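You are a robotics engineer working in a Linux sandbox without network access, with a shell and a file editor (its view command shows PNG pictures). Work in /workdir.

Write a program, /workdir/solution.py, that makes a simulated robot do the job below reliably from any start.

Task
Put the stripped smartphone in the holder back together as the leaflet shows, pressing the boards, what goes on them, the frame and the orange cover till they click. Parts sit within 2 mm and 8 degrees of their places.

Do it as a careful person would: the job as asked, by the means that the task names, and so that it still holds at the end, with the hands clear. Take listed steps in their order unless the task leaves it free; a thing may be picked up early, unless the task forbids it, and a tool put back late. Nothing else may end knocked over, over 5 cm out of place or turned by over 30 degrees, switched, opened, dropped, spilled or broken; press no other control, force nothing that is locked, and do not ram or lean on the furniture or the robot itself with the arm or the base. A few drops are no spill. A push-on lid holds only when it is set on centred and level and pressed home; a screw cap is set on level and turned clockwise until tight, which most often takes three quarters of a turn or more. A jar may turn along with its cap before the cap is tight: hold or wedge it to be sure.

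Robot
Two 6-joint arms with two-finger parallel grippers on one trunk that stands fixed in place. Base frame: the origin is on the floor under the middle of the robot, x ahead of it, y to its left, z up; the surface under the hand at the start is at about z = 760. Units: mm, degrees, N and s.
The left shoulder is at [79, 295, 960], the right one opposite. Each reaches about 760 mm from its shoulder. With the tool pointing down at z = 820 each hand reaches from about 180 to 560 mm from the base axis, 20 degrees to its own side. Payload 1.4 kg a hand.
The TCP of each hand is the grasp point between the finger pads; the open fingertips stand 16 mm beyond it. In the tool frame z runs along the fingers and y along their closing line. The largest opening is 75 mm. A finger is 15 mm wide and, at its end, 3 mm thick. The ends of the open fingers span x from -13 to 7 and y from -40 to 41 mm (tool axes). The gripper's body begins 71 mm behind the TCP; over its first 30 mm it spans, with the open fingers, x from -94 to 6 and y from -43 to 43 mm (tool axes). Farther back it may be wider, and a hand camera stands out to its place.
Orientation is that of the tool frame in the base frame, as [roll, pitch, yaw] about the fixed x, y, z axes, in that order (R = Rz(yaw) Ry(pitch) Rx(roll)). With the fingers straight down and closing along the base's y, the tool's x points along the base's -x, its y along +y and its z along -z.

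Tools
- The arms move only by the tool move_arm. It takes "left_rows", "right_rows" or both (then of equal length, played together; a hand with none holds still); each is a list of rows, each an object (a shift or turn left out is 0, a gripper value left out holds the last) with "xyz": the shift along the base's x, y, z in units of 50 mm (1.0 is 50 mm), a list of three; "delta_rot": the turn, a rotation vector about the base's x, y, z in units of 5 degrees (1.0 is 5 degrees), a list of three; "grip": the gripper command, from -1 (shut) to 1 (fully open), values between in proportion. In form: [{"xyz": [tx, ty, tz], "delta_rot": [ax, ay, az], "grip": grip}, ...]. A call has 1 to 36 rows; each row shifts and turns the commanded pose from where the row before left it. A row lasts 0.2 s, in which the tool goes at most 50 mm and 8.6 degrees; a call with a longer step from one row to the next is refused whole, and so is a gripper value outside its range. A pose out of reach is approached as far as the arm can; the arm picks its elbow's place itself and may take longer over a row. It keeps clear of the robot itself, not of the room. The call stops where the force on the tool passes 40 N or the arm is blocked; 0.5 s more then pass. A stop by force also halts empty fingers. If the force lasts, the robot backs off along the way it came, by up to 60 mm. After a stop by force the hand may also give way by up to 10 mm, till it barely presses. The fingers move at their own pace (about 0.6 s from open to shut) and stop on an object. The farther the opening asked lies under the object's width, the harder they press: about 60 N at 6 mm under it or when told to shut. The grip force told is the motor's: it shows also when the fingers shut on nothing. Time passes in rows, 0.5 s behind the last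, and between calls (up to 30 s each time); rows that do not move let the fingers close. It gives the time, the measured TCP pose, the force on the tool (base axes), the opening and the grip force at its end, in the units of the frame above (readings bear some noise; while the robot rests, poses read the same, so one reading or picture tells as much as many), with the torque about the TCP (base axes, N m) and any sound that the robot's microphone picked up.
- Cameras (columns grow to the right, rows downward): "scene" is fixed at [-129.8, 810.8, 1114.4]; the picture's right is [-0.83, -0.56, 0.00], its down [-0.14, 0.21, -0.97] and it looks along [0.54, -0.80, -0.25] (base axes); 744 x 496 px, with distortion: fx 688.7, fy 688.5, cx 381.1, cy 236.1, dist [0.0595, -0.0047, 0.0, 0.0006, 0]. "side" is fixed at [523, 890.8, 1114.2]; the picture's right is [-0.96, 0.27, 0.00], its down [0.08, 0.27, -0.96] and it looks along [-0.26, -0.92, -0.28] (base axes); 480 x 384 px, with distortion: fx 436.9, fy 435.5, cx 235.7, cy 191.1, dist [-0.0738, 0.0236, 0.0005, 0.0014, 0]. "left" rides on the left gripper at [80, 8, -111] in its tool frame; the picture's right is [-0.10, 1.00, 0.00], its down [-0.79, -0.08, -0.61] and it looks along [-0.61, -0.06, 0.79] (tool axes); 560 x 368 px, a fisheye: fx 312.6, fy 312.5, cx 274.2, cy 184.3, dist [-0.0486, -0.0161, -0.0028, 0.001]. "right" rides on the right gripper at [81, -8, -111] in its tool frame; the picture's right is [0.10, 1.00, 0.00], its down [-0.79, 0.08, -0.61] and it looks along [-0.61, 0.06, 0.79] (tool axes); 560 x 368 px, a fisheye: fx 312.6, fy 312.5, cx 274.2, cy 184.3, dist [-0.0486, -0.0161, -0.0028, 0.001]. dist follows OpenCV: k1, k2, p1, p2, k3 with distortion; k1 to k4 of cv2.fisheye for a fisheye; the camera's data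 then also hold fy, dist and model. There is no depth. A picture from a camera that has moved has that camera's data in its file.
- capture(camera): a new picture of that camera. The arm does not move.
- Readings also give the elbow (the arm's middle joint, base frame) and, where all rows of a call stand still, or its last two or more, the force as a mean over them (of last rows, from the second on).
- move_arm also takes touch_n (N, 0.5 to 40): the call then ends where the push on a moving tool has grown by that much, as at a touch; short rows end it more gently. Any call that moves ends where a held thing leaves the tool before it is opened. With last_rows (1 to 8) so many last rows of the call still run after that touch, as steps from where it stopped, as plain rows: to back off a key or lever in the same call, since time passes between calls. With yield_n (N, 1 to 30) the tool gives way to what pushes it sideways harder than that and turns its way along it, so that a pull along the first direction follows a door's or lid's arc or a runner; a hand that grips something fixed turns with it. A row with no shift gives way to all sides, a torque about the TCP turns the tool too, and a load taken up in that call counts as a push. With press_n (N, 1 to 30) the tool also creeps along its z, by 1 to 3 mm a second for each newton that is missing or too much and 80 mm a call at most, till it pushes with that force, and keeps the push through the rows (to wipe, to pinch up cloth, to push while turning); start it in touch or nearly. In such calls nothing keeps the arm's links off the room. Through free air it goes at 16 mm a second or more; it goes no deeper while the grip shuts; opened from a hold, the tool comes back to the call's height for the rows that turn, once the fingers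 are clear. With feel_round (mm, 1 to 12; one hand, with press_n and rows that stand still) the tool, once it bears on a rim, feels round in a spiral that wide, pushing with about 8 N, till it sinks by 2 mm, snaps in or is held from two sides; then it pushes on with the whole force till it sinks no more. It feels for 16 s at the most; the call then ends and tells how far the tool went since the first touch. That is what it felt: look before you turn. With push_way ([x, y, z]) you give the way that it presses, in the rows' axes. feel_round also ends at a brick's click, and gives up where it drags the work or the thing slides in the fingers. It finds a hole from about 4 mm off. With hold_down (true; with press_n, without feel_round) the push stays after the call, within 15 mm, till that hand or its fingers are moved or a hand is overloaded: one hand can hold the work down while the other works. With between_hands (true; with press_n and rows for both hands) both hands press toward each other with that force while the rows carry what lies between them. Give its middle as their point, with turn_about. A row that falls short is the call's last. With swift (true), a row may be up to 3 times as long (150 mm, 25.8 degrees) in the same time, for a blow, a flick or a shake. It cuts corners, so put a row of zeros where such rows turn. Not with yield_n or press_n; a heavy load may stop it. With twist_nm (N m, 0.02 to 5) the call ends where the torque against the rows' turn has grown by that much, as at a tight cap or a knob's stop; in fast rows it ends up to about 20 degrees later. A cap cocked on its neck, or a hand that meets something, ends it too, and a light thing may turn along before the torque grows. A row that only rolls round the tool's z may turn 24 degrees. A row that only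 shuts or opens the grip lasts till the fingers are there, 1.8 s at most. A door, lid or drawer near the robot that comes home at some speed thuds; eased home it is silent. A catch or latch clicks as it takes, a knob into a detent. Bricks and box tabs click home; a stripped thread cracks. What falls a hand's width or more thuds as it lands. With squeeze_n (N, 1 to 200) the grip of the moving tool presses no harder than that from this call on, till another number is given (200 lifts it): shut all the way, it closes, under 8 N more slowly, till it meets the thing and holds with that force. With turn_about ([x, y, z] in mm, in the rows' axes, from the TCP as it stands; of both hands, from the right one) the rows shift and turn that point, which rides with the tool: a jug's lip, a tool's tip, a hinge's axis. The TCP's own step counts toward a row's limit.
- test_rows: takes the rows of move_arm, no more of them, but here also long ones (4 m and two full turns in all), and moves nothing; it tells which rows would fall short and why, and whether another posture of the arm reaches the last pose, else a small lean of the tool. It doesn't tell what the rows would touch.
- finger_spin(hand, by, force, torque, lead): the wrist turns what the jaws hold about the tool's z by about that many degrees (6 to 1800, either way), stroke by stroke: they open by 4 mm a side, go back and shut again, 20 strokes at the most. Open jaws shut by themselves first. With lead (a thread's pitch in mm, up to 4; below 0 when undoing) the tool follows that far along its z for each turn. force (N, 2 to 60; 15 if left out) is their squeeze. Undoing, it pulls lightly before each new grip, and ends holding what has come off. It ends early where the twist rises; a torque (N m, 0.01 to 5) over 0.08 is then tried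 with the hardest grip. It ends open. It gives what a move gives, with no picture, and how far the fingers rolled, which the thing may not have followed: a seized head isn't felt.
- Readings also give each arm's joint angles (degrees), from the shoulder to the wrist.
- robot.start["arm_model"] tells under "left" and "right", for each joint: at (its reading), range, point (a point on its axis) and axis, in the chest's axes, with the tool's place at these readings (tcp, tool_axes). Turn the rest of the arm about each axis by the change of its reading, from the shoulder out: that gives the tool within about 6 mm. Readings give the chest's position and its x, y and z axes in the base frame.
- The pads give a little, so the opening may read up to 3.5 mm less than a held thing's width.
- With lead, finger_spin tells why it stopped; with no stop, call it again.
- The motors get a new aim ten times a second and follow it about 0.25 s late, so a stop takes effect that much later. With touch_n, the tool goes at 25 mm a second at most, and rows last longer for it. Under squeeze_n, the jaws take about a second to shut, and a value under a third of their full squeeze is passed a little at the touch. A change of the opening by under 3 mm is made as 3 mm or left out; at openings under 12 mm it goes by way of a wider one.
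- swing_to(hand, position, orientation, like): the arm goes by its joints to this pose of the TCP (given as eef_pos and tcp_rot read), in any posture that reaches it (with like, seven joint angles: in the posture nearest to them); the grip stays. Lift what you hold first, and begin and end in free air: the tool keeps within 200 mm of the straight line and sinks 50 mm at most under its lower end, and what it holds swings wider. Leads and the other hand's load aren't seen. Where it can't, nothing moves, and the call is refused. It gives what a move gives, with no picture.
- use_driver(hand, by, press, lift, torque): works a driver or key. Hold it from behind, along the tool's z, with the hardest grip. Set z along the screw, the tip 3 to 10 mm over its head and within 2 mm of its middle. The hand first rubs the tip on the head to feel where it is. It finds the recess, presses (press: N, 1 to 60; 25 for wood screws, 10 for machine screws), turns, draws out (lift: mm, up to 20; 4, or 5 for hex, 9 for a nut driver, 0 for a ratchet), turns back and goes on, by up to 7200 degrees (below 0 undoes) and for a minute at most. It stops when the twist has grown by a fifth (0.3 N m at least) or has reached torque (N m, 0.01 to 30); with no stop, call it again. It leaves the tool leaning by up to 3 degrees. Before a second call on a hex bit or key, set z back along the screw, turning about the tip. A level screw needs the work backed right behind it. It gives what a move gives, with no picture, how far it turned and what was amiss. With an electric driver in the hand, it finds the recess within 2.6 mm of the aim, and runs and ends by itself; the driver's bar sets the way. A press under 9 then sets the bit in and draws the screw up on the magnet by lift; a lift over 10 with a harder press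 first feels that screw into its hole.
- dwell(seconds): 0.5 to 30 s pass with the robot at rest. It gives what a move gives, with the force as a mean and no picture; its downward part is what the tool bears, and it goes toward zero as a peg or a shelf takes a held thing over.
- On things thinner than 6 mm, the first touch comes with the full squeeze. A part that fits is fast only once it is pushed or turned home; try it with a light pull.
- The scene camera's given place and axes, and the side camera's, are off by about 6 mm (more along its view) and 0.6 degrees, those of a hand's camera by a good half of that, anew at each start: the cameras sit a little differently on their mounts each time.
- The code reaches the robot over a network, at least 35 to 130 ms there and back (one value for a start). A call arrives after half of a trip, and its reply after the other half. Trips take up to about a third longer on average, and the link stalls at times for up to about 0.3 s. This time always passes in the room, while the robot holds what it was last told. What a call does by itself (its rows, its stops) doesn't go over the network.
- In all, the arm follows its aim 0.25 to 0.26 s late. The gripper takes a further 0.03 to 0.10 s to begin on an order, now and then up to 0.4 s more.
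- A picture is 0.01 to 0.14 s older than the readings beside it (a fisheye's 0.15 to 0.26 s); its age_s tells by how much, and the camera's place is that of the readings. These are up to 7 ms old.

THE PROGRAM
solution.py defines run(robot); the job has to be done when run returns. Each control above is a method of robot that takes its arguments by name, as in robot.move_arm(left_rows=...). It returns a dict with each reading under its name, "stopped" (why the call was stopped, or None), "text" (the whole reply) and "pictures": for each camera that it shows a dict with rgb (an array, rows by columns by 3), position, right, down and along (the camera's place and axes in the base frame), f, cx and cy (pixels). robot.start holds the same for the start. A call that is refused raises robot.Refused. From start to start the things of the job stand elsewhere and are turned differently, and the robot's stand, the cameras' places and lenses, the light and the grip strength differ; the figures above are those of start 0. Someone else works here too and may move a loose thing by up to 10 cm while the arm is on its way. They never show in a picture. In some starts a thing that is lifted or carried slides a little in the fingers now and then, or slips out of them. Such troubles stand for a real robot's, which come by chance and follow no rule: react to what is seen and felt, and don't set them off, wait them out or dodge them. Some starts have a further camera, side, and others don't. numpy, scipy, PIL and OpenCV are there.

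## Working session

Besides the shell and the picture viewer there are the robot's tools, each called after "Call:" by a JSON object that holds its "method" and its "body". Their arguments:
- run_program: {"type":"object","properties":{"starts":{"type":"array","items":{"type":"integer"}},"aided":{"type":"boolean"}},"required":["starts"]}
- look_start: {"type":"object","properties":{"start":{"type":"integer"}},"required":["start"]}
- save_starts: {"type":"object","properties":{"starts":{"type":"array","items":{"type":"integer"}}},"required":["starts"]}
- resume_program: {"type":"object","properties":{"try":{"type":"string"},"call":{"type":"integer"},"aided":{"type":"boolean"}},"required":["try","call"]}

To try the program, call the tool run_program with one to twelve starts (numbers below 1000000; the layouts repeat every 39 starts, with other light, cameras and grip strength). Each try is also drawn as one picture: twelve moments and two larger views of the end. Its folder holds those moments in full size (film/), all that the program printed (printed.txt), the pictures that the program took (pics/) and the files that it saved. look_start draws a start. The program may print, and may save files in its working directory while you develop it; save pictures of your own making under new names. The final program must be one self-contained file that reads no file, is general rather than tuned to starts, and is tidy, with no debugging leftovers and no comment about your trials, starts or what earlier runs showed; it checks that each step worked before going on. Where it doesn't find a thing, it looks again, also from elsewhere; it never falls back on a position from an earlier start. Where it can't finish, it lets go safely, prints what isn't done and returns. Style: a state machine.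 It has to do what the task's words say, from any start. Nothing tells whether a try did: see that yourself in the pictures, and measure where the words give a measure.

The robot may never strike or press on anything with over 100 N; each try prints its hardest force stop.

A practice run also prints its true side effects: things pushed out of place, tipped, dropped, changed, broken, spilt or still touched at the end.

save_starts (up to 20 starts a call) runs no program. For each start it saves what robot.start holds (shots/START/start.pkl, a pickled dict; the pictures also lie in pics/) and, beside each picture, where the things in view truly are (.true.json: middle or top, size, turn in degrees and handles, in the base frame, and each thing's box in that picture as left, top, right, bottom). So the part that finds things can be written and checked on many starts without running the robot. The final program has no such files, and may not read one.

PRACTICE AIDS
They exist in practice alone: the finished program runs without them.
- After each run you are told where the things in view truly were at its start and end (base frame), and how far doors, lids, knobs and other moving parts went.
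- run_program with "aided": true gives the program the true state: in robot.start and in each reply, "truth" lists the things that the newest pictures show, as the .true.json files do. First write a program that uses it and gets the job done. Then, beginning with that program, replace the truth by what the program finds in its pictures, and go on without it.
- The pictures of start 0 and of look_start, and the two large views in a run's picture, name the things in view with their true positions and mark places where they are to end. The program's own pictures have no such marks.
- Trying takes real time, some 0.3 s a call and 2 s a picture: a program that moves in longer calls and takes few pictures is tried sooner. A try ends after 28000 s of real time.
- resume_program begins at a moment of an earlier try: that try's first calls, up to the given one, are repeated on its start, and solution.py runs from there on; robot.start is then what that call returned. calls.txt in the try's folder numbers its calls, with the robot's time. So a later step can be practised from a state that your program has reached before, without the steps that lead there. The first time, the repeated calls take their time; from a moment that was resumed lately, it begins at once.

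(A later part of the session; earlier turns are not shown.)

```bash
cd /workdir/dev; ./pl '035_start2[56][0145]' vibration 1500; echo; ./pl '035_start234' sim 1500; ./pl '035_start252' sim 1500; ./pl '035_start270' sim 1500; ./pl '035_start252' mid 1500; ./pl '035_start270' mid 1500; ./pl '035_start267' mid 1500;
```

```text
035_start250  hold (right, 1, 0, 3) shut -1.35 out 1.07 3.0 shut -1.15 out 3.42 3.0 L [1.23 0.88 0.68] yaw 0.5 L [-0.68 -0.16 0.64] yaw -0.6 cornered [-1. -1.] [1.99 2.19 -0.59] yaw -0.8 level [-7.11 -5.67 -0.53 0.38 1.11 -0.18] L [-1.34 -0.78 -0.08] yaw 0.4 cornered [1. -1.] [3.39 -0.4 -1.9] yaw -0.2 L [0.05 -0.19 0.05] yaw 0.4 L [0.5 0.81 0.49] yaw -0.6 =LAY_DOWN O 0-0 hold (right, 0, -90, -3) shut -1.15 out 4.23 3.0 L [-0.32 -1.18 0.6] yaw 0.5 L [1.68 -0.97 -0.3] yaw -0.8 cornered [-1. -1.] [0.45 -0.42 -1.78] yaw -0.9 level [0.01 0.47 -1.29 -0.17 -0.67 0.09] O 0-0 S 0.85 [0.64 0.29 0.02 -0. 0. -0.]
035_start251  hold (left, 0, -90, 0) shut -1.35 out 2.82 3.0 L [-1.14 0.42 -0.02] yaw 0.4 cornered [-1. 1.] [0.6 -0.54 -0.58] yaw 0.4 level [0.41 -1.18 0.41 -0.61 -0.78 -0.09] L [0.21 -0.69 0.26] yaw -0.7 L [-0.36 1.26 1.39] yaw -0.4 cornered [1. 1.] [0.6 0.37 0.5] yaw -0.4 level [0.74 0.89 1.17 -0.72 0.84 0.02] O 0-0 S 0.69 [0.47 0.73 0.01 -0.01 0.01 0.]
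035_start261  hold (right, 0, -90, 0) shut -1.45 out 1.75 3.0 shut -1.45 out 2.06 3.0 L [0.81 0.24 1.55] yaw 0.6 cornered [1. -1.] [0.96 -1.11 -0.01] yaw 0.5 level [0.98 0.76 0.5 0.83 0.78 0.16] O 0-0 S 0.76 [0.94 0.45 0.03 -0. 0.01 0.]
035_start264  hold (left, 1, 0, 4) shut -1.55 out 2.41 3.0 L [1.66 -1.09 0.8] yaw 0.7 cornered [-1. 1.] [0.23 0.3 0.75] yaw 0.5 level [-4.47 4.29 1.31 -0.33 0.85 -0.12] L [-0.4 -0.05 1.37] yaw -0.9 L [2.15 1.42 0.48] yaw 0.7 cornered [-1. 1.] [-1.71 0.06 0.32] yaw 0.7 level [1.82 0.18 0.36 -0.91 -0.26 -0.17] O 0-0 S 0.15 [0.39 0.21 -0. -0.01 -0. -0.] S 0.22 [0.32 0.21 -0. -0.01 -0.01 -0.]
035_start265  hold (right, 1, 0, 4) shut -1.15 out 2.48 3.0 L [-1.33 -0.15 1.85] yaw -0.7 cornered [-1. -1.] [-0.44 -0.71 1.21] yaw -0.9 level [-10.15 -6.7 0.81 -1.11 2.01 -0.12] L [0.77 1.95 0.52] yaw 0.5 L [0.04 0.55 0.93] yaw -0.4 cornered [-1. -1.] [-0.66 -0.13 1.41] yaw -0.8 level [-4.97 -7.09 0.82 -0.53 1.65 -0.34] L [-0.08 -1.23 1.07] yaw 0.7 L [0.88 0.8 0.51] yaw -0.6 =LAY_DOWN O 0-0 hold (right, 1, 0, 4) shut -1.15 out 2.81 3.0 L [1.38 0.04 1.67] yaw -0.8 cornered [-1. -1.] [-0.26 -0.49 -0.42] yaw -0.9 level [0.18 0.19 -0.26 0.84 0.08 -0.28] O 0-0 S 0.22 [0.28 0.21 0.01 -0.01 0. 0.] S 0.24 [0.17 0.28 0. -0.01 -0. 0.]

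035_start234  hold (left, 1, 0, 0) shut -1.2 out 2.59 2.1 L [-0.05 0.49 2.53] yaw -0.5 L [0.35 -0.84 3.23] yaw 0.3 L [-0.48 -0.56 2.54] yaw -0.3 L [0.28 -0.67 3.22] yaw 0.2 L [-1.85 -2.21 0.8] yaw -0.4 L [0.66 0. 2.41] yaw -0.4 =LAY_DOWN O 2-0 hold (left, 1, 0, 0) shut -1.2 out 2.0 2.1 L [-0.02 0.78 2.61] yaw -0.2 L [-0.28 0.48 3.05] yaw 0.1 cornered [-1. 1.] [-0.11 -0.11 1.12] yaw -0.0 level [-0.08 0.09 1.24 -0.96 -0.09 0.12] O 2-0 S 1.36 [-0.04 -0.01 1.45 0.03 0.61 -0.06] =PRESS P True
035_start252  hold (left, 1, 0, 4) shut -1.0 out 1.1 2.1 L [-0.15 0.28 1.2] yaw -0.2 cornered [-1. -1.] [1.12 -0.8 0.9] yaw -0.4 level [-5.94 -2.57 1.24 0.7 -0.03 -0.43] L [-0.35 0.51 -0.3] yaw -0.3 cornered [1. 1.] [3.68 1.49 -0.25] yaw 0.6 L [-0.11 -0.05 0.58] yaw 0.2 cornered [-1. 1.] [2.29 -2.81 -0.44] yaw 0.3 L [-1.41 0.34 0.03] yaw 0.2 L [-0.91 -1.37 0.59] yaw -0.4 cornered [-1. -1.] [0.27 -1.34 0.45] yaw -0.5 level [-4.36 -2.5 0.69 0.38 -0.19 -0.03] =LAY_DOWN O 2-0 hold (right, 1, 0, 4) shut -1.2 out 2.27 2.1 L [1.98 -1.93 -0.01] yaw -0.5 cornered [-1. -1.] [-3.8 0.08 -0.56] yaw -1.0 level [3.32 -0.17 -0.11 0.62 -0.01 -0.32] O 2-0 S 1.09 [-0.03 -0.78 1.52 -0.2 -0.1 -0.84] =PRESS P True
035_start270  hold (left, 1, 0, 4) shut -1.2 out 0.53 2.1 shut -1.4 out 2.6 2.1 L [-0.53 0.36 0.54] yaw 0.6 cornered [-1. 1.] [2.14 0.25 -0.52] yaw 0.6 level [-6.14 4.26 -0.42 -0.34 0.78 0.09] L [-0.07 -0.21 0.05] yaw -0.2 cornered [-1. -1.] [0.14 1.06 -0.2] yaw -0.6 level [-3.47 -1.63 -0.23 0.82 -0.12 0.09] O 2-0 S 0.78 [-6.39 -0.85 1.19 -0.37 8.11 -0.37] hold (left, 1, 0, 5) spot on holder 0.82 0.76 [0.5 0.06 -0.03 0.35 -1.4 2.46] missed -15.1 40.1 None S 0.94 [-0.4 1.97 1.41 -0.01 0.18 10.65] hold (right, 1, 0, 4) spot on holder 0.9 0.93 [-0.13 0.02 -0.13 0.25 0.31 -0.52] shut -1.2 out 1.98 2.1 L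 [-0.95 0.67 0.21] yaw -0.1 cornered [-1. -1.] [0.43 0.6 0.68] yaw -0.8 level [-0.57 -0.27 1.29 0.53 -0.12 0.19] O 2-0 S 0.84 [0.24 -0.58 1.47 -0.61 0.57 2.59] =PRESS P True
035_start252  hold (left, 0, -90, 4) shut -0.9 out 1.61 4.0 shut -1.0 out 2.54 4.0 shut -1.0 out 3.48 4.0 L [-0.85 -0.38 -0.3] yaw 0.1 cornered [-1. 1.] [1.92 0.78 0.77] yaw 0.1 level [-0.99 7.05 0.6 -0.62 0.04 0.23] L [0.5 -0.51 4.5] yaw -0.1 L [-0.7 0.73 0.39] yaw 0.3 cornered [-1. 1.] [-0.31 2.05 -0.46] yaw 0.4 level [0.63 5.43 -0.16 0.15 0.07 0.41] L [0.47 -0.5 4.47] yaw -0.0 L [-1.41 0.04 -0.01] yaw 0.2 L [0.44 1.95 0.98] yaw 0.1 L [3.02 0.66 5.07] yaw 0.3 =LAY_DOWN O 9-0 hold (right, 0, -90, -3) shut -0.9 out 5.46 4.0 L [-0.68 -0.45 0.5] yaw 0.2 cornered [-1. -1.] [0.24 0.31 -0.52] yaw -0.1 level [-0.15 -0.69 0.41 -0.13 -0.78 -0.06] P False P True O 10-0
035_start270  hold (left, 0, -90, 0) shut -0.9 out 6.25 4.0 =LAY_DOWN O 8-0 hold (left, 0, 90, -3) shut -0.9 out 5.94 4.0 L [2.09 0.22 4.94] yaw 0.3 L [0.18 0.23 -0.3] yaw -0.2 cornered [-1. -1.] [2.97 1.1 -2.9] yaw -1.3 L [-0.71 2.8 -0.3] yaw 0.4 L [1.57 0.45 4.24] yaw 0.3 L [-0.04 -2.47 -0.3] yaw -0.3 L [-1.53 0.26 -0.3] yaw -0.3 L [-1.03 -1.11 0.34] yaw -0.3 L [-0.72 1.57 -0.26] yaw 0.1 L [-0.24 1.78 0.55] yaw 0.2 L [2.26 -0.4 4.09] yaw 0.4 cornered [-1. 1.] [2.43 -0.41 1.03] yaw 0.3 =LAY_DOWN O 8-0
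035_start267  hold (left, 0, 90, -3) shut -0.8 out 6.06 4.0 L [0.89 -0.13 4.15] yaw 0.2 L [-0.75 0.2 0.44] yaw -0.2 L [0.3 -0.08 -0.3] yaw 0.2 cornered [-1. 1.] [1.1 -0.31 -0.53] yaw 0.4 O 8-1 S 0.66 [-0.13 0.38 1.32 0.37 0.11 -0.24] =PRESS P False P False S 0.64 [-0.16 0.05 1.04 0.34 0.45 -2.17] hold (left, 1, 0, 3) spot on holder 0.72 0.43 [0.34 -0.27 0.07 0.04 -0.1 0.] shut -1.3 out 5.13 4.0 =LAY_DOWN O 8-1 hold (left, 0, -90, 4) shut -1.1 out 3.58 4.0 L [-0.49 1.73 0.43] yaw 0.3 L [2.62 0.58 4.63] yaw 0.4 L [1.58 0.86 4.75] yaw 0.5 L [0.65 0.03 1.45] yaw -0.2 L [-0.09 1.34 -0.3] yaw 0.1 L [0.47 0.79 0.58] yaw 0.1 L [1.57 0.17 3.45] yaw -0.2 L [0.02 0.38 0.63] yaw 0.2 cornered [-1. 1.] [0.4 2.68 -0.59] yaw 0.3 O 8-1 S 0.59 [-0.16 -0.16 1. 0.21 -0.05 -0.07] =PRESS P True
```

```bash
cd /workdir/dev; wc -l src/*; cat src/70_job*
```

```text
   106 src/10_geometry.py
   109 src/20_shapes.py
   233 src/25_parts.py
   299 src/30_view.py
   343 src/35_find.py
   447 src/40_arm.py
   107 src/50_grasp.py
   288 src/60_plan.py
   645 src/70_job.py
  2577 total


# ---------------------------------------------------------------- the job

class State(enum.Enum):
    CALIBRATE, SURVEY, NEXT, EXAMINE, PLAN, PICK, LAY_DOWN, INSERT, CHECK, RUB, PRESS, REVIEW, AUDIT, RECOVER, \
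        FINISH, DONE = range(16)


NUDGES = np.array([(0, 0, 0), (2, 0, 0), (-2, 0, 0), (0, 2, 0), (0, -2, 0), (2, 2, 0), (2, -2, 0), (-2, 2, 0), (-2, -2, 0)], float)
DRAG_LOAD = 4.0
PAD_GIVE = 1.1
MOST_SETBACKS = 12
SURVEY_STOPS = (((-90, 0, 0, 0), (-70, 110, 0, -10), (-70, 250, 15, -10), (-150, 260, 0, -15), (-150, 100, -20, -15),
                 (-40, 30, -30, 20)),
                ((-150, 20, 20, -10), (-20, 80, -45, 0), (10, 190, -20, 5), (-20, 310, 20, 0), (-130, 330, 30, -10),
                 (-160, 180, 0, -20)))      # the left hand's x, y, bearing and lean


class Job:
    """The state machine: each state is a method that returns the next one."""

    def __init__(self, robot):
        self.robot, self.bench = robot, Bench()
        self.sounds = Counter()
        self.arms = [Arm(robot, name, self.sounds) for name in ("left", "right")]
        self.planners, self.setbacks, self.layings = {}, Counter(), Counter()
        self.part = self.hold = None
        self.held = None        # the part's pose in the hand
        self.crosswise = False      # whether it felt as if it lay a quarter turn from how it looks
        self.doubtful = set()       # the parts whose lie has to be seen from near by
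        self.touches = []       # what the fingertips have done to the part since it was set down
        self.snaps = {}     # how many clicks had been heard when each part was picked
        self.springs = 0        # how often it has clicked and sprung out again under the fingertips
        self.audited = True     # whether the parts that don't click have been looked at since the last one went in
        self.suspects = None        # the parts still to be pressed again, after one was heard to come out
        self.unexplained = 0        # clicks that stayed missing even so
        self.examined = None, 0.0       # the part last seen from near by, and how surely
        self.lost_at = None     # where to look first for a part whose place is unknown
        self.shunned = []       # parts with places where they only seemed to be
        self.surveys = 0
        self.views = []

    def run(self):
        state = State.CALIBRATE
        while state is not State.DONE:
            log(f"== {state.name} {self.part and self.part.name} t {self.robot.t} cpu {time.process_time():.0f}")  # dev
            try:
                state = getattr(self, state.name.lower())()
            except Exception as trouble:        # whatever it is, the hand is freed and the part taken up anew
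                if not isinstance(trouble, Trouble): log("CRASH", __import__("traceback").format_exc()); print("CRASH", repr(trouble))  # dev
                log("TROUBLE", trouble, self.arm.reply["stopped"])  # dev
                state = self.setback(State.RECOVER) if state is not State.FINISH else State.DONE
        left = [part.name for part in self.bench.parts if part not in self.bench.seated]
        left += ["a part that came unclicked"] * (self.unexplained > 0)
        print("Not done: " + ", ".join(left) if left else "The phone is assembled.")

    def setback(self, then):
        self.setbacks[self.part] += 1
        return then if self.setbacks[self.part] <= MOST_SETBACKS else State.FINISH

    @property
    def planner(self):
        if self.part not in self.planners:
            self.planners[self.part] = Planner(self.bench, self.arms, self.part)
        return self.planners[self.part]

    @property
    def due(self):
        return next((part for part in self.bench.parts if part not in self.bench.seated), None)

    @property
    def spare_clicks(self):
        """How many more parts are fast, by the sounds, than are taken for seated."""
        return self.sounds["snap"] - self.sounds["pop"] + self.unexplained - sum(part.clicks for part in self.bench.seated)

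    @property
    def may_be_fast(self):
        """Whether the part has clicked since it was picked; it mustn't be pulled at then."""
        return self.part.clicks and self.sounds["snap"] > self.snaps.get(self.part, math.inf)

    # -- looking

    def use(self, arm):
        if arm is not self.arm:
            self.arm.park()
        self.arm = arm
        return arm

    def look(self):
        cargo = [apply(self.held, self.part.corners)] if self.arm.gripped else []
        view = self.arm.locate(self.arm.capture(), BENCH_EDGES, cargo)
        keep(view, self)  # dev
        return view

    def look_round(self, point, views, count):
        """Adds pictures of a point from other sides till there are so many."""
        def cost(option):
            effort, arm, _, sight = option
            nearest = max((sight @ unit(view.eye - point) for view in views), default=0)
            return effort + 3 * (arm is not self.arm) + 0.12 * max(0, 50 - math.acos(min(nearest, 1)) / DEG)

        while len(views) < count:
            options = viewpoints(self.arms, point, 31 if over_holder(point, 45) else 14)
            if not options:
                raise Trouble("there is nowhere to look from")
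            _, arm, q, _ = min(options, key=cost)
            self.use(arm).travel(q, FULL_OPENING)
            views = views + [self.look()]
            views[-1].target = point
        return views

    def sight(self, part, views):
        """How a part lies at or near its seat (None if it doesn't show there), and the views that tell."""
        goal = self.bench.seat(part)
        for count, least in ((2, 0.25), (4, 0.08)):
            views = self.look_round(apply(goal, part.middle), views, count)
            placed, score = find_on_phone(views, part, goal)
            log(f"  sight {part.name} score {score:.2f}", tw(inverse(goal) @ placed))  # dev
            for view in views: view.part = placed  # dev
            if score > least + 0.02 * apart(goal, placed)[0]:
                return placed, views
        return None, views

    def others(self, parts):
        """The outlines of the holder and of all but these parts."""
        stands = [apply(placed, part.stand_corners) for part, placed in self.bench.stands.items() if part not in parts]
        return [HOLDER_CORNERS, KNOB_CORNERS, *stands, *(silhouette(part, placed) for part, placed in self.bench.poses.items()
                                                         if part not in parts)]

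    def spot(self, views, expected, reach):
        """The part's pose, if it lies as expected and within reach of there."""
        part, middle = self.part, apply(expected, self.part.middle)
        if over_holder(middle):
            nudges = [(x, y, 0) for x, y in itertools.product((-2, 0, 2), repeat=2)]
            fit = best_fit(views, part, expected, certainty((2, 2, 0.4), (2, 2, 5)), nudges)
            log("  spot on holder", fit.share, fit.resemblance, tw(inverse(expected) @ fit.pose))  # dev
            return fit.pose if fit.share > 0.3 else None
        sights, swing = best_sights(sights_of(views, self.others([part])), part, middle), min(6, 80 / part.radius)
        find = sights and search(sights, part, middle, reach, swing * np.arange(-4, 5, 2), swing, expected,
                                 apply(expected, part.corners)[:, 2].min())
        log("  spot", find and find.score, find and tw(inverse(expected) @ find.pose))  # dev
        if not find or find.score < 0.1:
            return None
        if part.small and quarter_turns(expected) != 1:
            flipped = find.pose @ shift(*part.middle) @ turn("x", 180) @ shift(*-part.middle)
            evidence = [compare(*sights[0], part, placed, np.zeros((1, 2)))[0][0] for placed in (find.pose, flipped)]
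            if evidence[1] > evidence[0] + 0.1:
                log("  flipped?", evidence)  # dev
                return None
        return fit_lying(views, part, find.pose)

    def fit_held(self, views, slide, rise):
        """Refines the part's pose in the fingers, where it may have slid and risen by about so much."""
        closing, up = self.held[1, :3], (self.arm.hand @ self.held)[2, :3]
        along = unit(np.cross(closing, up))
        axes = np.array([along, closing, np.cross(along, closing)])
        to_axes = np.kron(np.eye(2), axes)
        information = to_axes.T @ certainty((slide, 0.3, rise), (0.6, 1.5, 0.8)) @ to_axes
        nudges = np.outer((0, 1.3, -1.3, 2.6, -2.6), axes[2]) if rise > 0.5 else np.zeros((1, 3))
        fit = best_fit([self.arm.inside(view) for view in views], self.part, self.held, information, nudges)
        log(f"  held share {fit.share:.2f} like {fit.resemblance:.2f}", tw(inverse(self.held) @ fit.pose))  # dev
        self.held = fit.pose
        views[-1].part = views[-1].hand @ self.held  # dev
        return fit

    def settle_held(self, view, point, low, high):
        """Moves the held part along the line of sight, on which a picture says least, till a point of it is between two heights."""
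        there = apply(view.hand @ self.held, point)
        sight = unit(there - view.eye)
        change = np.clip(there[2], low, high) - there[2]
        self.held = inverse(view.hand) @ shift(*(sight * np.clip(change / sight[2], -3, 3))) @ view.hand @ self.held
        if change: log("  settled", change)  # dev

    def tour(self, arm, stops):
        """Pictures over an arm's side of the bench, with the fingers at several openings."""
        views = []
        for x, y, bearing, lean in stops:
            postures = (arm.reach(hand_pose((x, y * arm.side, 100), bearing * arm.side, lean + more)) for more in (0, 10, 20, 30))
            q = next((q for q in postures if q is not None), None)
            if q is not None:
                self.use(arm).travel(q, (70, 20, 45)[len(views) % 3])
                views.append(arm.capture())
        return views

    # -- states: finding things

    def calibrate(self):
        """Finds the mat, and learns how each hand and its camera truly stand."""
        pictures = self.robot.start["pictures"]
        if self.setbacks[None]:
            pictures = {name: self.robot.capture(camera=name)["pictures"][name] for name in pictures}
        mat = find_mat([View(picture) for picture in pictures.values()])
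        if mat is None:
            for arm in self.arms:
                arm.play(arm.ramp([arm.aim + (arm.rest - arm.aim) / 3]))
            return self.setback(State.CALIBRATE)
        for arm in self.arms[::-1]:
            arm.base = inverse(mat)
            arm.park()
        for arm in self.arms:
            views = self.tour(arm, SURVEY_STOPS[0])
            arm.find_mount(views)
            self.views += [arm.locate(view, BENCH_EDGES) for view in views]
        for view in self.views: keep(view, self)  # dev
        return State.SURVEY

    def survey(self):
        """Looks for all loose parts over the whole bench."""
        bench = self.bench
        if self.surveys:
            self.views = [arm.locate(view, BENCH_EDGES) for arm in sorted(self.arms, key=lambda arm: arm is not self.arm)
                          for view in self.tour(arm, SURVEY_STOPS[self.surveys % 2])]
            for view in self.views: keep(view, self)  # dev
        self.surveys += 1
        loose = [part for part in bench.parts if part not in bench.seated]
        found = take_stock(self.views, loose, self.others(loose), self.shunned, SURVEY_ROUNDS)
        for part, find in found.items():
            log(f"  found {part.name} {find.score:.2f} {find.level}", tw(find.pose))  # dev
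            sure = find.score >= 0.45 and lies_plainly(part, find.pose)
            if sure or part in self.doubtful or part not in bench.poses:
                bench.note(part, find.pose)
                (self.doubtful.discard if sure else self.doubtful.add)(part)
        return State.NEXT

    def next(self):
        if self.spare_clicks < 0:
            return State.REVIEW
        self.part, self.suspects = self.due, None
        if self.part is None:
            return State.FINISH
        if self.part.clicks and not self.audited:
            return State.AUDIT
        return State.PLAN if self.part in self.bench.poses else self.setback(State.SURVEY)

    def audit(self):
        """Makes sure that work beside them has left the small parts that don't click in their pockets."""
        bench, views, self.audited = self.bench, [], True
        for part in [part for part in bench.seated if part.small and not part.clicks]:
            views = [view for view in views if np.linalg.norm(view.target - part.seat[:3, 3]) < 45]
            placed, views = self.sight(part, views)
            if placed is None or not sits_well(part, to_twist(inverse(bench.seat(part)) @ placed)):
                self.part, self.touches, self.hold = part, [], None
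                bench.seated.remove(part)
                self.planners.pop(part, None)
                return self.setback(State.CHECK)
        return State.NEXT

    def review(self):
        """Takes up again, nearest first, the parts that may have been heard to come out."""
        bench = self.bench
        if self.suspects is None:
            fast = [part for part in bench.seated if part.clicks]
            here = apply(self.arm.hand, TIP)
            self.suspects = fast[-1:] if fast[-1].shell else \
                sorted(fast, key=lambda part: np.linalg.norm((bench.seat(part)[:3, 3] - here)[:2]) + part.radius)
        if not self.suspects:
            self.unexplained += 1
            return State.NEXT
        self.part, self.touches, self.springs = self.suspects.pop(0), [], 0
        bench.seated.remove(self.part)
        return State.CHECK

    def examine(self):
        """Looks at the part from near by, or for it round where it was last."""
        part, bench = self.part, self.bench
        point = self.lost_at = apply(bench.poses.pop(part), part.middle) if part in bench.poses else self.lost_at
        views = self.look_round(point, [], 3)
        rivals = [other for other in bench.parts if other.small and part.small and other is not part
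                  and (other in self.doubtful or other not in bench.poses)]
        hidden, least = self.others([part, *rivals]), max(-0.05 - 0.03 * self.setbacks[part], -0.2) + 0.3 * (not part.tumbles)
        found = take_stock(views, [part, *rivals], hidden, [], [(least, True, 0.04)], point[:2])
        if part not in found or found[part].score < 0.2:
            found |= take_stock(views, [part], self.others([part]), [], [(0.4, True, 0.04)])
        for other, find in found.items():
            log(f"  examined {other.name} {find.score:.2f} {find.level}", tw(find.pose))  # dev
< truncated lines 289-371 >
                top = apply(placed, self.part.corners)[:, 2].max()
                rise = top + 2.5 - apply(placed @ hand, tip_corners(self.hold.opening))[:, 2].min()
                arm.servo(shift(z=rise) @ placed @ hand, (1.5, 1.5, 2), 1.5)
                placed = self.refine(placed)
            arm.servo(shift(z=higher) @ placed @ hand, (1.2, 1.2, 0.45), 1.2)
            placed = self.refine(placed)
            miss = apply(arm.hand, TIP) - apply(placed @ hand, TIP)
            if np.linalg.norm(miss[:2]) < 2.3 and -1.2 < miss[2] < higher + 0.85:
                break
            log("  off the grasp", arm.count, miss)  # dev
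            near = np.linalg.norm(miss) < 2.3
        return placed

    def refine(self, placed):
        """The part's pose from a new picture, given one that is nearly right."""
        view = self.look()
        fit = best_fit([view], self.part, placed, lying(placed, 0.03, 0.05 if lies_flat(placed) else 2), 0.6 * NUDGES[:5])
        log(f"  near share {fit.share:.2f} like {fit.resemblance:.2f}", tw(inverse(placed) @ fit.pose))  # dev
        view.part = fit.pose  # dev
        return fit.pose if fit.share > 0.2 else placed

    def shut_on(self, placed):
        """Shuts the fingers on the part and sees how it sits in them; tells whether they hold it."""
        arm, grasp = self.arm, self.hold.grasp
        self.held = inverse(grasp.hand)
        self.held[[0, 2], 3] = (inverse(arm.hand) @ placed)[[0, 2], 3]
        arm.clicked, self.snaps[self.part] = False, self.sounds["snap"]
        arm.grip(0, grasp.grip.squeeze)
        felt = arm.opening + PAD_GIVE
        self.crosswise = self.part.near_square and abs(felt - 2 * self.part.half[1 - grasp.grip.axis]) < 0.4
        if arm.reply["stopped"] or arm.squeeze < 12 or not -1.5 < felt - grasp.grip.width < 1 or self.crosswise:
            log("  missed", arm.opening - grasp.grip.width, arm.squeeze, arm.reply["stopped"])  # dev
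            arm.grip(self.hold.opening, 10)
            return False
        arm.gripped = arm.opening
        self.fit_held([self.look()], 0.15, 1.5)
        return True

    def let_go(self, spare):
        """Eases off, opens by a little and rises; gives the part's pose as it was let go."""
        arm, width = self.arm, self.hold.grasp.grip.width
        arm.gripped = None
        if arm.clicked:     # a firm grip would lever it out again
            arm.play([arm.aim], 0, squeeze_n=2)
        arm.ease()
        placed, before = arm.hand @ self.held, arm.hand
        for _ in range(3):      # a smaller change of the opening would go by way of a wider one
            arm.grip(min(max(width + spare, arm.opening + 3.5), FULL_OPENING), 10)
            log("  opened", arm.opening - width, arm.squeeze, arm.hand[:3, 3] - before[:3, 3], dict(self.sounds))  # dev
            if arm.squeeze < 6 and arm.opening > width + 1:
                break
        arm.lift(18)
        self.touches, self.springs = [], 0
        return placed

    def lay_down(self):
        part, hold, arm = self.part, self.hold, self.arm
        if hold.laid is None:
            self.hold = hold = self.planner.lay_down([replace(hold, cost=0.0)])
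            if hold is None:
                raise Trouble("there is no room to lay the part down")
        hand = hold.laid @ hold.grasp.hand
        arm.travel(arm.joints_for(shift(z=HOVER) @ hand))
        self.look()
        arm.servo(shift(z=6) @ hand, (3, 3, 2), 2)
        arm.land(apply(arm.hand @ self.held, part.corners)[:, 2].min(), 1.0)
        middle = apply(self.let_go(hold.opening - hold.grasp.grip.width), part.middle)
        self.bench.poses[part] = resting(part, hold.settled, middle, 0.0)
        if hold.grasp.laying and abs(hold.grasp.lean) > 42:
            self.doubtful.add(part)
        self.layings[part] += 1
        return self.setback(State.NEXT) if self.layings[part] > 3 else State.NEXT

    def land_corner(self, corner, wanted, accept):
        """Sets a point of the held part down over its seat; gives by how much it is off, if that is accepted."""
        part, arm, goal = self.part, self.arm, self.bench.seat(self.part)
        outward = (goal @ inverse(self.held))[:2, 2]
        bias = -3.5 * max(0.0, np.linalg.norm(outward) - 0.35) * unit(outward)      # a leaning hand lands farther out
        arm.servo(shift(z=part.rim + 4.5) @ goal @ wanted @ inverse(self.held), (1.5, 1.5, 2), 1.2, apply(self.held, corner))
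        self.views = self.views[-1:] + [self.look()]
        self.fit_held(self.views, 0.6, 0.6)
        for _ in range(3):
            point = apply(self.held, corner)
            arm.servo(goal @ shift(*bias, part.rim + 1.6) @ wanted @ inverse(self.held), (0.7, 0.7, 1.1),
                      np.clip(30 / part.radius, 0.35, 1), point)
            hover = apply(inverse(goal) @ arm.hand, point) - apply(wanted, corner)  # dev
            arm.land(apply(inverse(goal) @ arm.hand, point)[2], part.rim + 0.5, point)
            view = self.look()
            self.settle_held(view, corner, goal[2, 3] - 0.3, math.inf)
            placed = inverse(goal) @ view.hand @ self.held
            miss = apply(placed, corner) - apply(wanted, corner)
            view.part = goal @ placed  # dev
            log("  landed", arm.count, hover, "->", miss, f"yaw {heading(placed):.1f}")  # dev
            if accept(miss[:2], heading(placed)):
                return miss[:2]
            bias -= 0.5 * np.clip(miss[:2], -2, 2)
            arm.lift(part.rim + 2.5 - miss[2])
        return None

    def drag(self, point, way, room, first):
        """Draws a point of the hand along x and y in turn, this far to a wall each; tells whether the walls held it."""
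        arm, axes = self.arm, self.bench.seat(self.part)[:3, :3]
        start, pull = apply(arm.hand, point), np.array([0, 0, -DRAG_LOAD])
        arm.bear([axes @ pull], point)
        for axis in (first, 1 - first):
            trace = []  # dev
            for force in np.arange(1.8, 7.5, 0.8):
                pull[axis] = way[axis] * force
                arm.bear([axes @ pull], point)
                beyond = way * (axes.T @ (apply(arm.hand, point) - start))[:2] - room
                trace.append(beyond[axis])  # dev
                if beyond.max() > 5.5 or beyond.min() < -room.max() - 4:
                    log("  slid", axis, np.array(trace), beyond)  # dev
                    return False
                if beyond[axis] > 0.5 * force + 0.3:
                    break
            log("  dragged", axis, np.array(trace))  # dev
            pull[axis] = way[axis] * 2.0
        arm.bear([axes @ pull], point)
        return True

    def seek(self, way, first):
        """One try at getting the held part into its seat; tells whether it seems to be in."""
        part, arm, goal = self.part, self.arm, self.bench.seat(self.part)
        inward, short = way * part.guide.value, np.abs(part.shortfall)
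        wanted = entry(part, way, self.hold.raised)
        if part.guide is Guide.NOTHING:
            return self.land_corner(np.zeros(3), wanted, lambda miss, yaw: np.abs(miss).max() < 1.3
                                    and abs(yaw) * DEG * part.radius < 0.7) is not None
        corner = np.array([*way * part.half, 0])
        miss = self.land_corner(corner, wanted, lambda miss, _: np.all((inward * miss < short - 0.6) & (inward * miss > -2.6)))
        point = apply(self.held, corner)
        if miss is None or not self.drag(point, inward, short - inward * miss, first):
            return False
        view = self.look()
        view.part = view.hand @ self.held  # dev
        off, doubt = (apply(inverse(goal) @ view.hand, point) - corner) * [*inward, 1], blur(view, goal[:3, 3])
        log("  cornered", way, off, f"yaw {heading(inverse(goal) @ view.hand @ self.held):.1f}")  # dev
        if np.any(off[:2] < -1.5 * doubt) or np.any(off[:2] > 2.2 * doubt):
            return False
        if self.hold.raised:        # the far side will drop in as it is let go
            return True
        level = pose(goal[:3, :3], apply(arm.hand, point) - goal[:3, :3] @ corner - 0.5 * UP) @ inverse(self.held)
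        stops = arm.line(level, point)
        pull = 1.5 if part.guide is Guide.LID else 2.5 + 1.2 * (off[:2] < -0.8)     # a lid would draw the phone along
        push = goal[:3, :3] @ [*pull * inward, -6]
        arm.bear([push] * len(stops), point, stops)
        arm.bear([push, -6 * UP], self.held[:3, 3])
        view = self.look()
        view.part = view.hand @ self.held  # dev
        place = (inverse(goal) @ view.hand @ self.held)[:3, 3]
        log("  level", tw(inverse(goal) @ view.hand @ self.held))  # dev
        riding = place[2] - off[2] > (2.5 if part.clicks else 0.95)
        return arm.clicked or not riding and np.all(np.abs(place[:2]) < 2.0 * doubt)

    def push_home(self, point):
        """Presses ever harder till it clicks."""
        for forces in ((10, 14, 18, 21, 24), (24, 27, 30, 32)):
            if not self.arm.clicked:
                with contextlib.suppress(Blocked):
                    self.arm.bear([-force * UP for force in forces], point)
                log("  pressed", self.arm.force, self.arm.clicked, apply(self.arm.hand, point) - self.bench.seat(self.part)[:3, 3])  # dev

    def insert(self):
        part, hold, arm, goal = self.part, self.hold, self.arm, self.bench.seat(self.part)
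        arm.travel(arm.joints_for(shift(z=part.rim + 10) @ goal @ turn("y", -hold.raised) @ hold.grasp.hand))
        self.views = [self.look()]
        log("  q", arm.q / DEG)  # dev
        for attempt in range(5):
            first = 0 if part.shell else attempt % 2
            if self.seek(hold.ways[attempt % len(hold.ways)], first) or self.may_be_fast:
                firm = part.clicks and not part.thin and not hold.raised
                if firm:
                    self.push_home(self.held[:3, 3])
                if self.may_be_fast or not firm or attempt:
                    return self.release()
            arm.lift(part.rim + 5)
        self.planner.blame(hold)
        return self.setback(State.LAY_DOWN)

    def release(self):
        """Lets go of the part over its seat."""
        self.bench.poses[self.part] = self.bench.seat(self.part)
        self.let_go(self.planner.widest(self.hold.grasp))
        return State.CHECK

    def check(self):
        """Sees how the part lies after it was let go over its seat, and what is still to be done to it."""
        part, arm, goal = self.part, self.arm, self.bench.seat(self.part)
        if self.may_be_fast and self.spare_clicks > 0:
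            return self.seated()
        arm.grip(min(2 * part.radius + 40, FULL_OPENING), 45)
        placed, _ = self.sight(part, [self.look()])
        off = np.zeros(6) if placed is None else to_twist(inverse(goal) @ placed)
        aside, pressed = np.abs(off[:2]).max(), self.touches[-1:] == [State.PRESS]
        if self.may_be_fast and (not part.small if placed is None else aside < 1.8):
            return self.seated() if pressed and self.springs != 1 else State.PRESS
        if placed is None:
            return self.setback(State.EXAMINE)
        self.bench.poses[part] = placed
        if not part.clicks and sits_well(part, off):
            return self.seated()
        swing = abs(off[5]) * (part.symmetry <= 4)
        if swing < min(10, 120 / part.radius) * DEG and len(self.touches) < 4:
            ends = aside + swing * part.radius * part.long * (not part.shell)
            if part.clicks and ends < (1.3 if part.guide is Guide.POCKET else 2.0) and not pressed:
                return State.PRESS
            if part.guide is Guide.POCKET and aside < min(3.5, 0.65 * min(part.half)) and self.touches.count(State.RUB) < 2:
                return State.RUB
        if self.hold:
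            self.planner.blame(self.hold)
        return self.setback(State.PLAN)

    def seated(self):
        self.bench.poses[self.part] = self.bench.seat(self.part)
        self.bench.seated.append(self.part)
        self.audited &= self.part.clicks
        return State.NEXT

    def touch(self, state):
        """Sets the fingertips lightly on the part as it lies over its seat; gives the point of the hand that bears."""
        part, placed = self.part, self.bench.seat(self.part)
        self.touches.append(state)
        placed[:2, 3] = self.bench.poses[part][:2, 3]
        arm, hand, point = self.planner.press_pose(placed)
        self.use(arm).travel(arm.joints_for(shift(z=8) @ hand), part.press_opening)
        self.look()
        arm.servo(shift(z=4) @ hand, (1, 1, 1.2), 1, point)
        arm.clicked = False
        arm.land(apply(arm.hand, point)[2] - apply(hand, point)[2], 2.7, point)
        return point

    def rub(self):
        """Draws a part that rides on its seat's rim into the seat with the fingertips."""
        off = to_twist(inverse(self.bench.seat(self.part)) @ self.bench.poses[self.part])
        lean = off[:2] + 0.5 * self.part.half * [-off[4], off[3]]       # it rides up on the side to which it is off
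        way, point = -lean / np.abs(lean).max(), self.touch(State.RUB)
        start = apply(self.arm.hand, point)
        far = 3.5 if self.part.guide is Guide.POCKET else np.linalg.norm(off[:2])
        for force in (1.5, 2.3, 3.1, 3.9, 4.7):
            self.arm.bear([[*force * way, -DRAG_LOAD]], point)
            log("  rubbed", way, apply(self.arm.hand, point) - start)  # dev
            if np.linalg.norm((apply(self.arm.hand, point) - start)[:2]) > far:
                break
        self.arm.lift(18)
        return State.CHECK

    def press(self):
        """Presses the part home with the fingertips."""
        before = self.sounds["snap"]
        self.push_home(self.touch(State.PRESS))
        self.arm.lift(18)
        self.springs = self.springs + 1 if self.sounds["snap"] > before and not self.arm.clicked else 0
        if self.springs > 1:        # so it is loose, and may be picked again
            self.snaps[self.part] = self.sounds["snap"]
        return State.CHECK

    def recover(self):
        """Gets the hand free after something went wrong."""
        part, arm = self.part, self.arm
        if arm.gripped and self.may_be_fast:
            return self.release()
        if self.lost_at is None and not arm.gripped:
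            self.lost_at = apply(arm.hand, TIP) * [1, 1, 0]
        if apply(arm.hand, TIP)[2] < 45:
            arm.lift(15)
        if arm.gripped:
            self.planner.blame(self.hold)
            self.hold = replace(self.hold, laid=None)
            return State.LAY_DOWN
        if part in self.bench.poses and over_holder(self.bench.poses[part][:3, 3]):
            return State.CHECK
        return State.EXAMINE if part else State.CALIBRATE

    def finish(self):
        """Lets go of whatever is held, low over the bench, and clears the hands away."""
        arm = self.arm
        if arm.gripped:
            self.lay_down()
        arm.park()
        return State.DONE


def run(robot):
    Job(robot).run()
```

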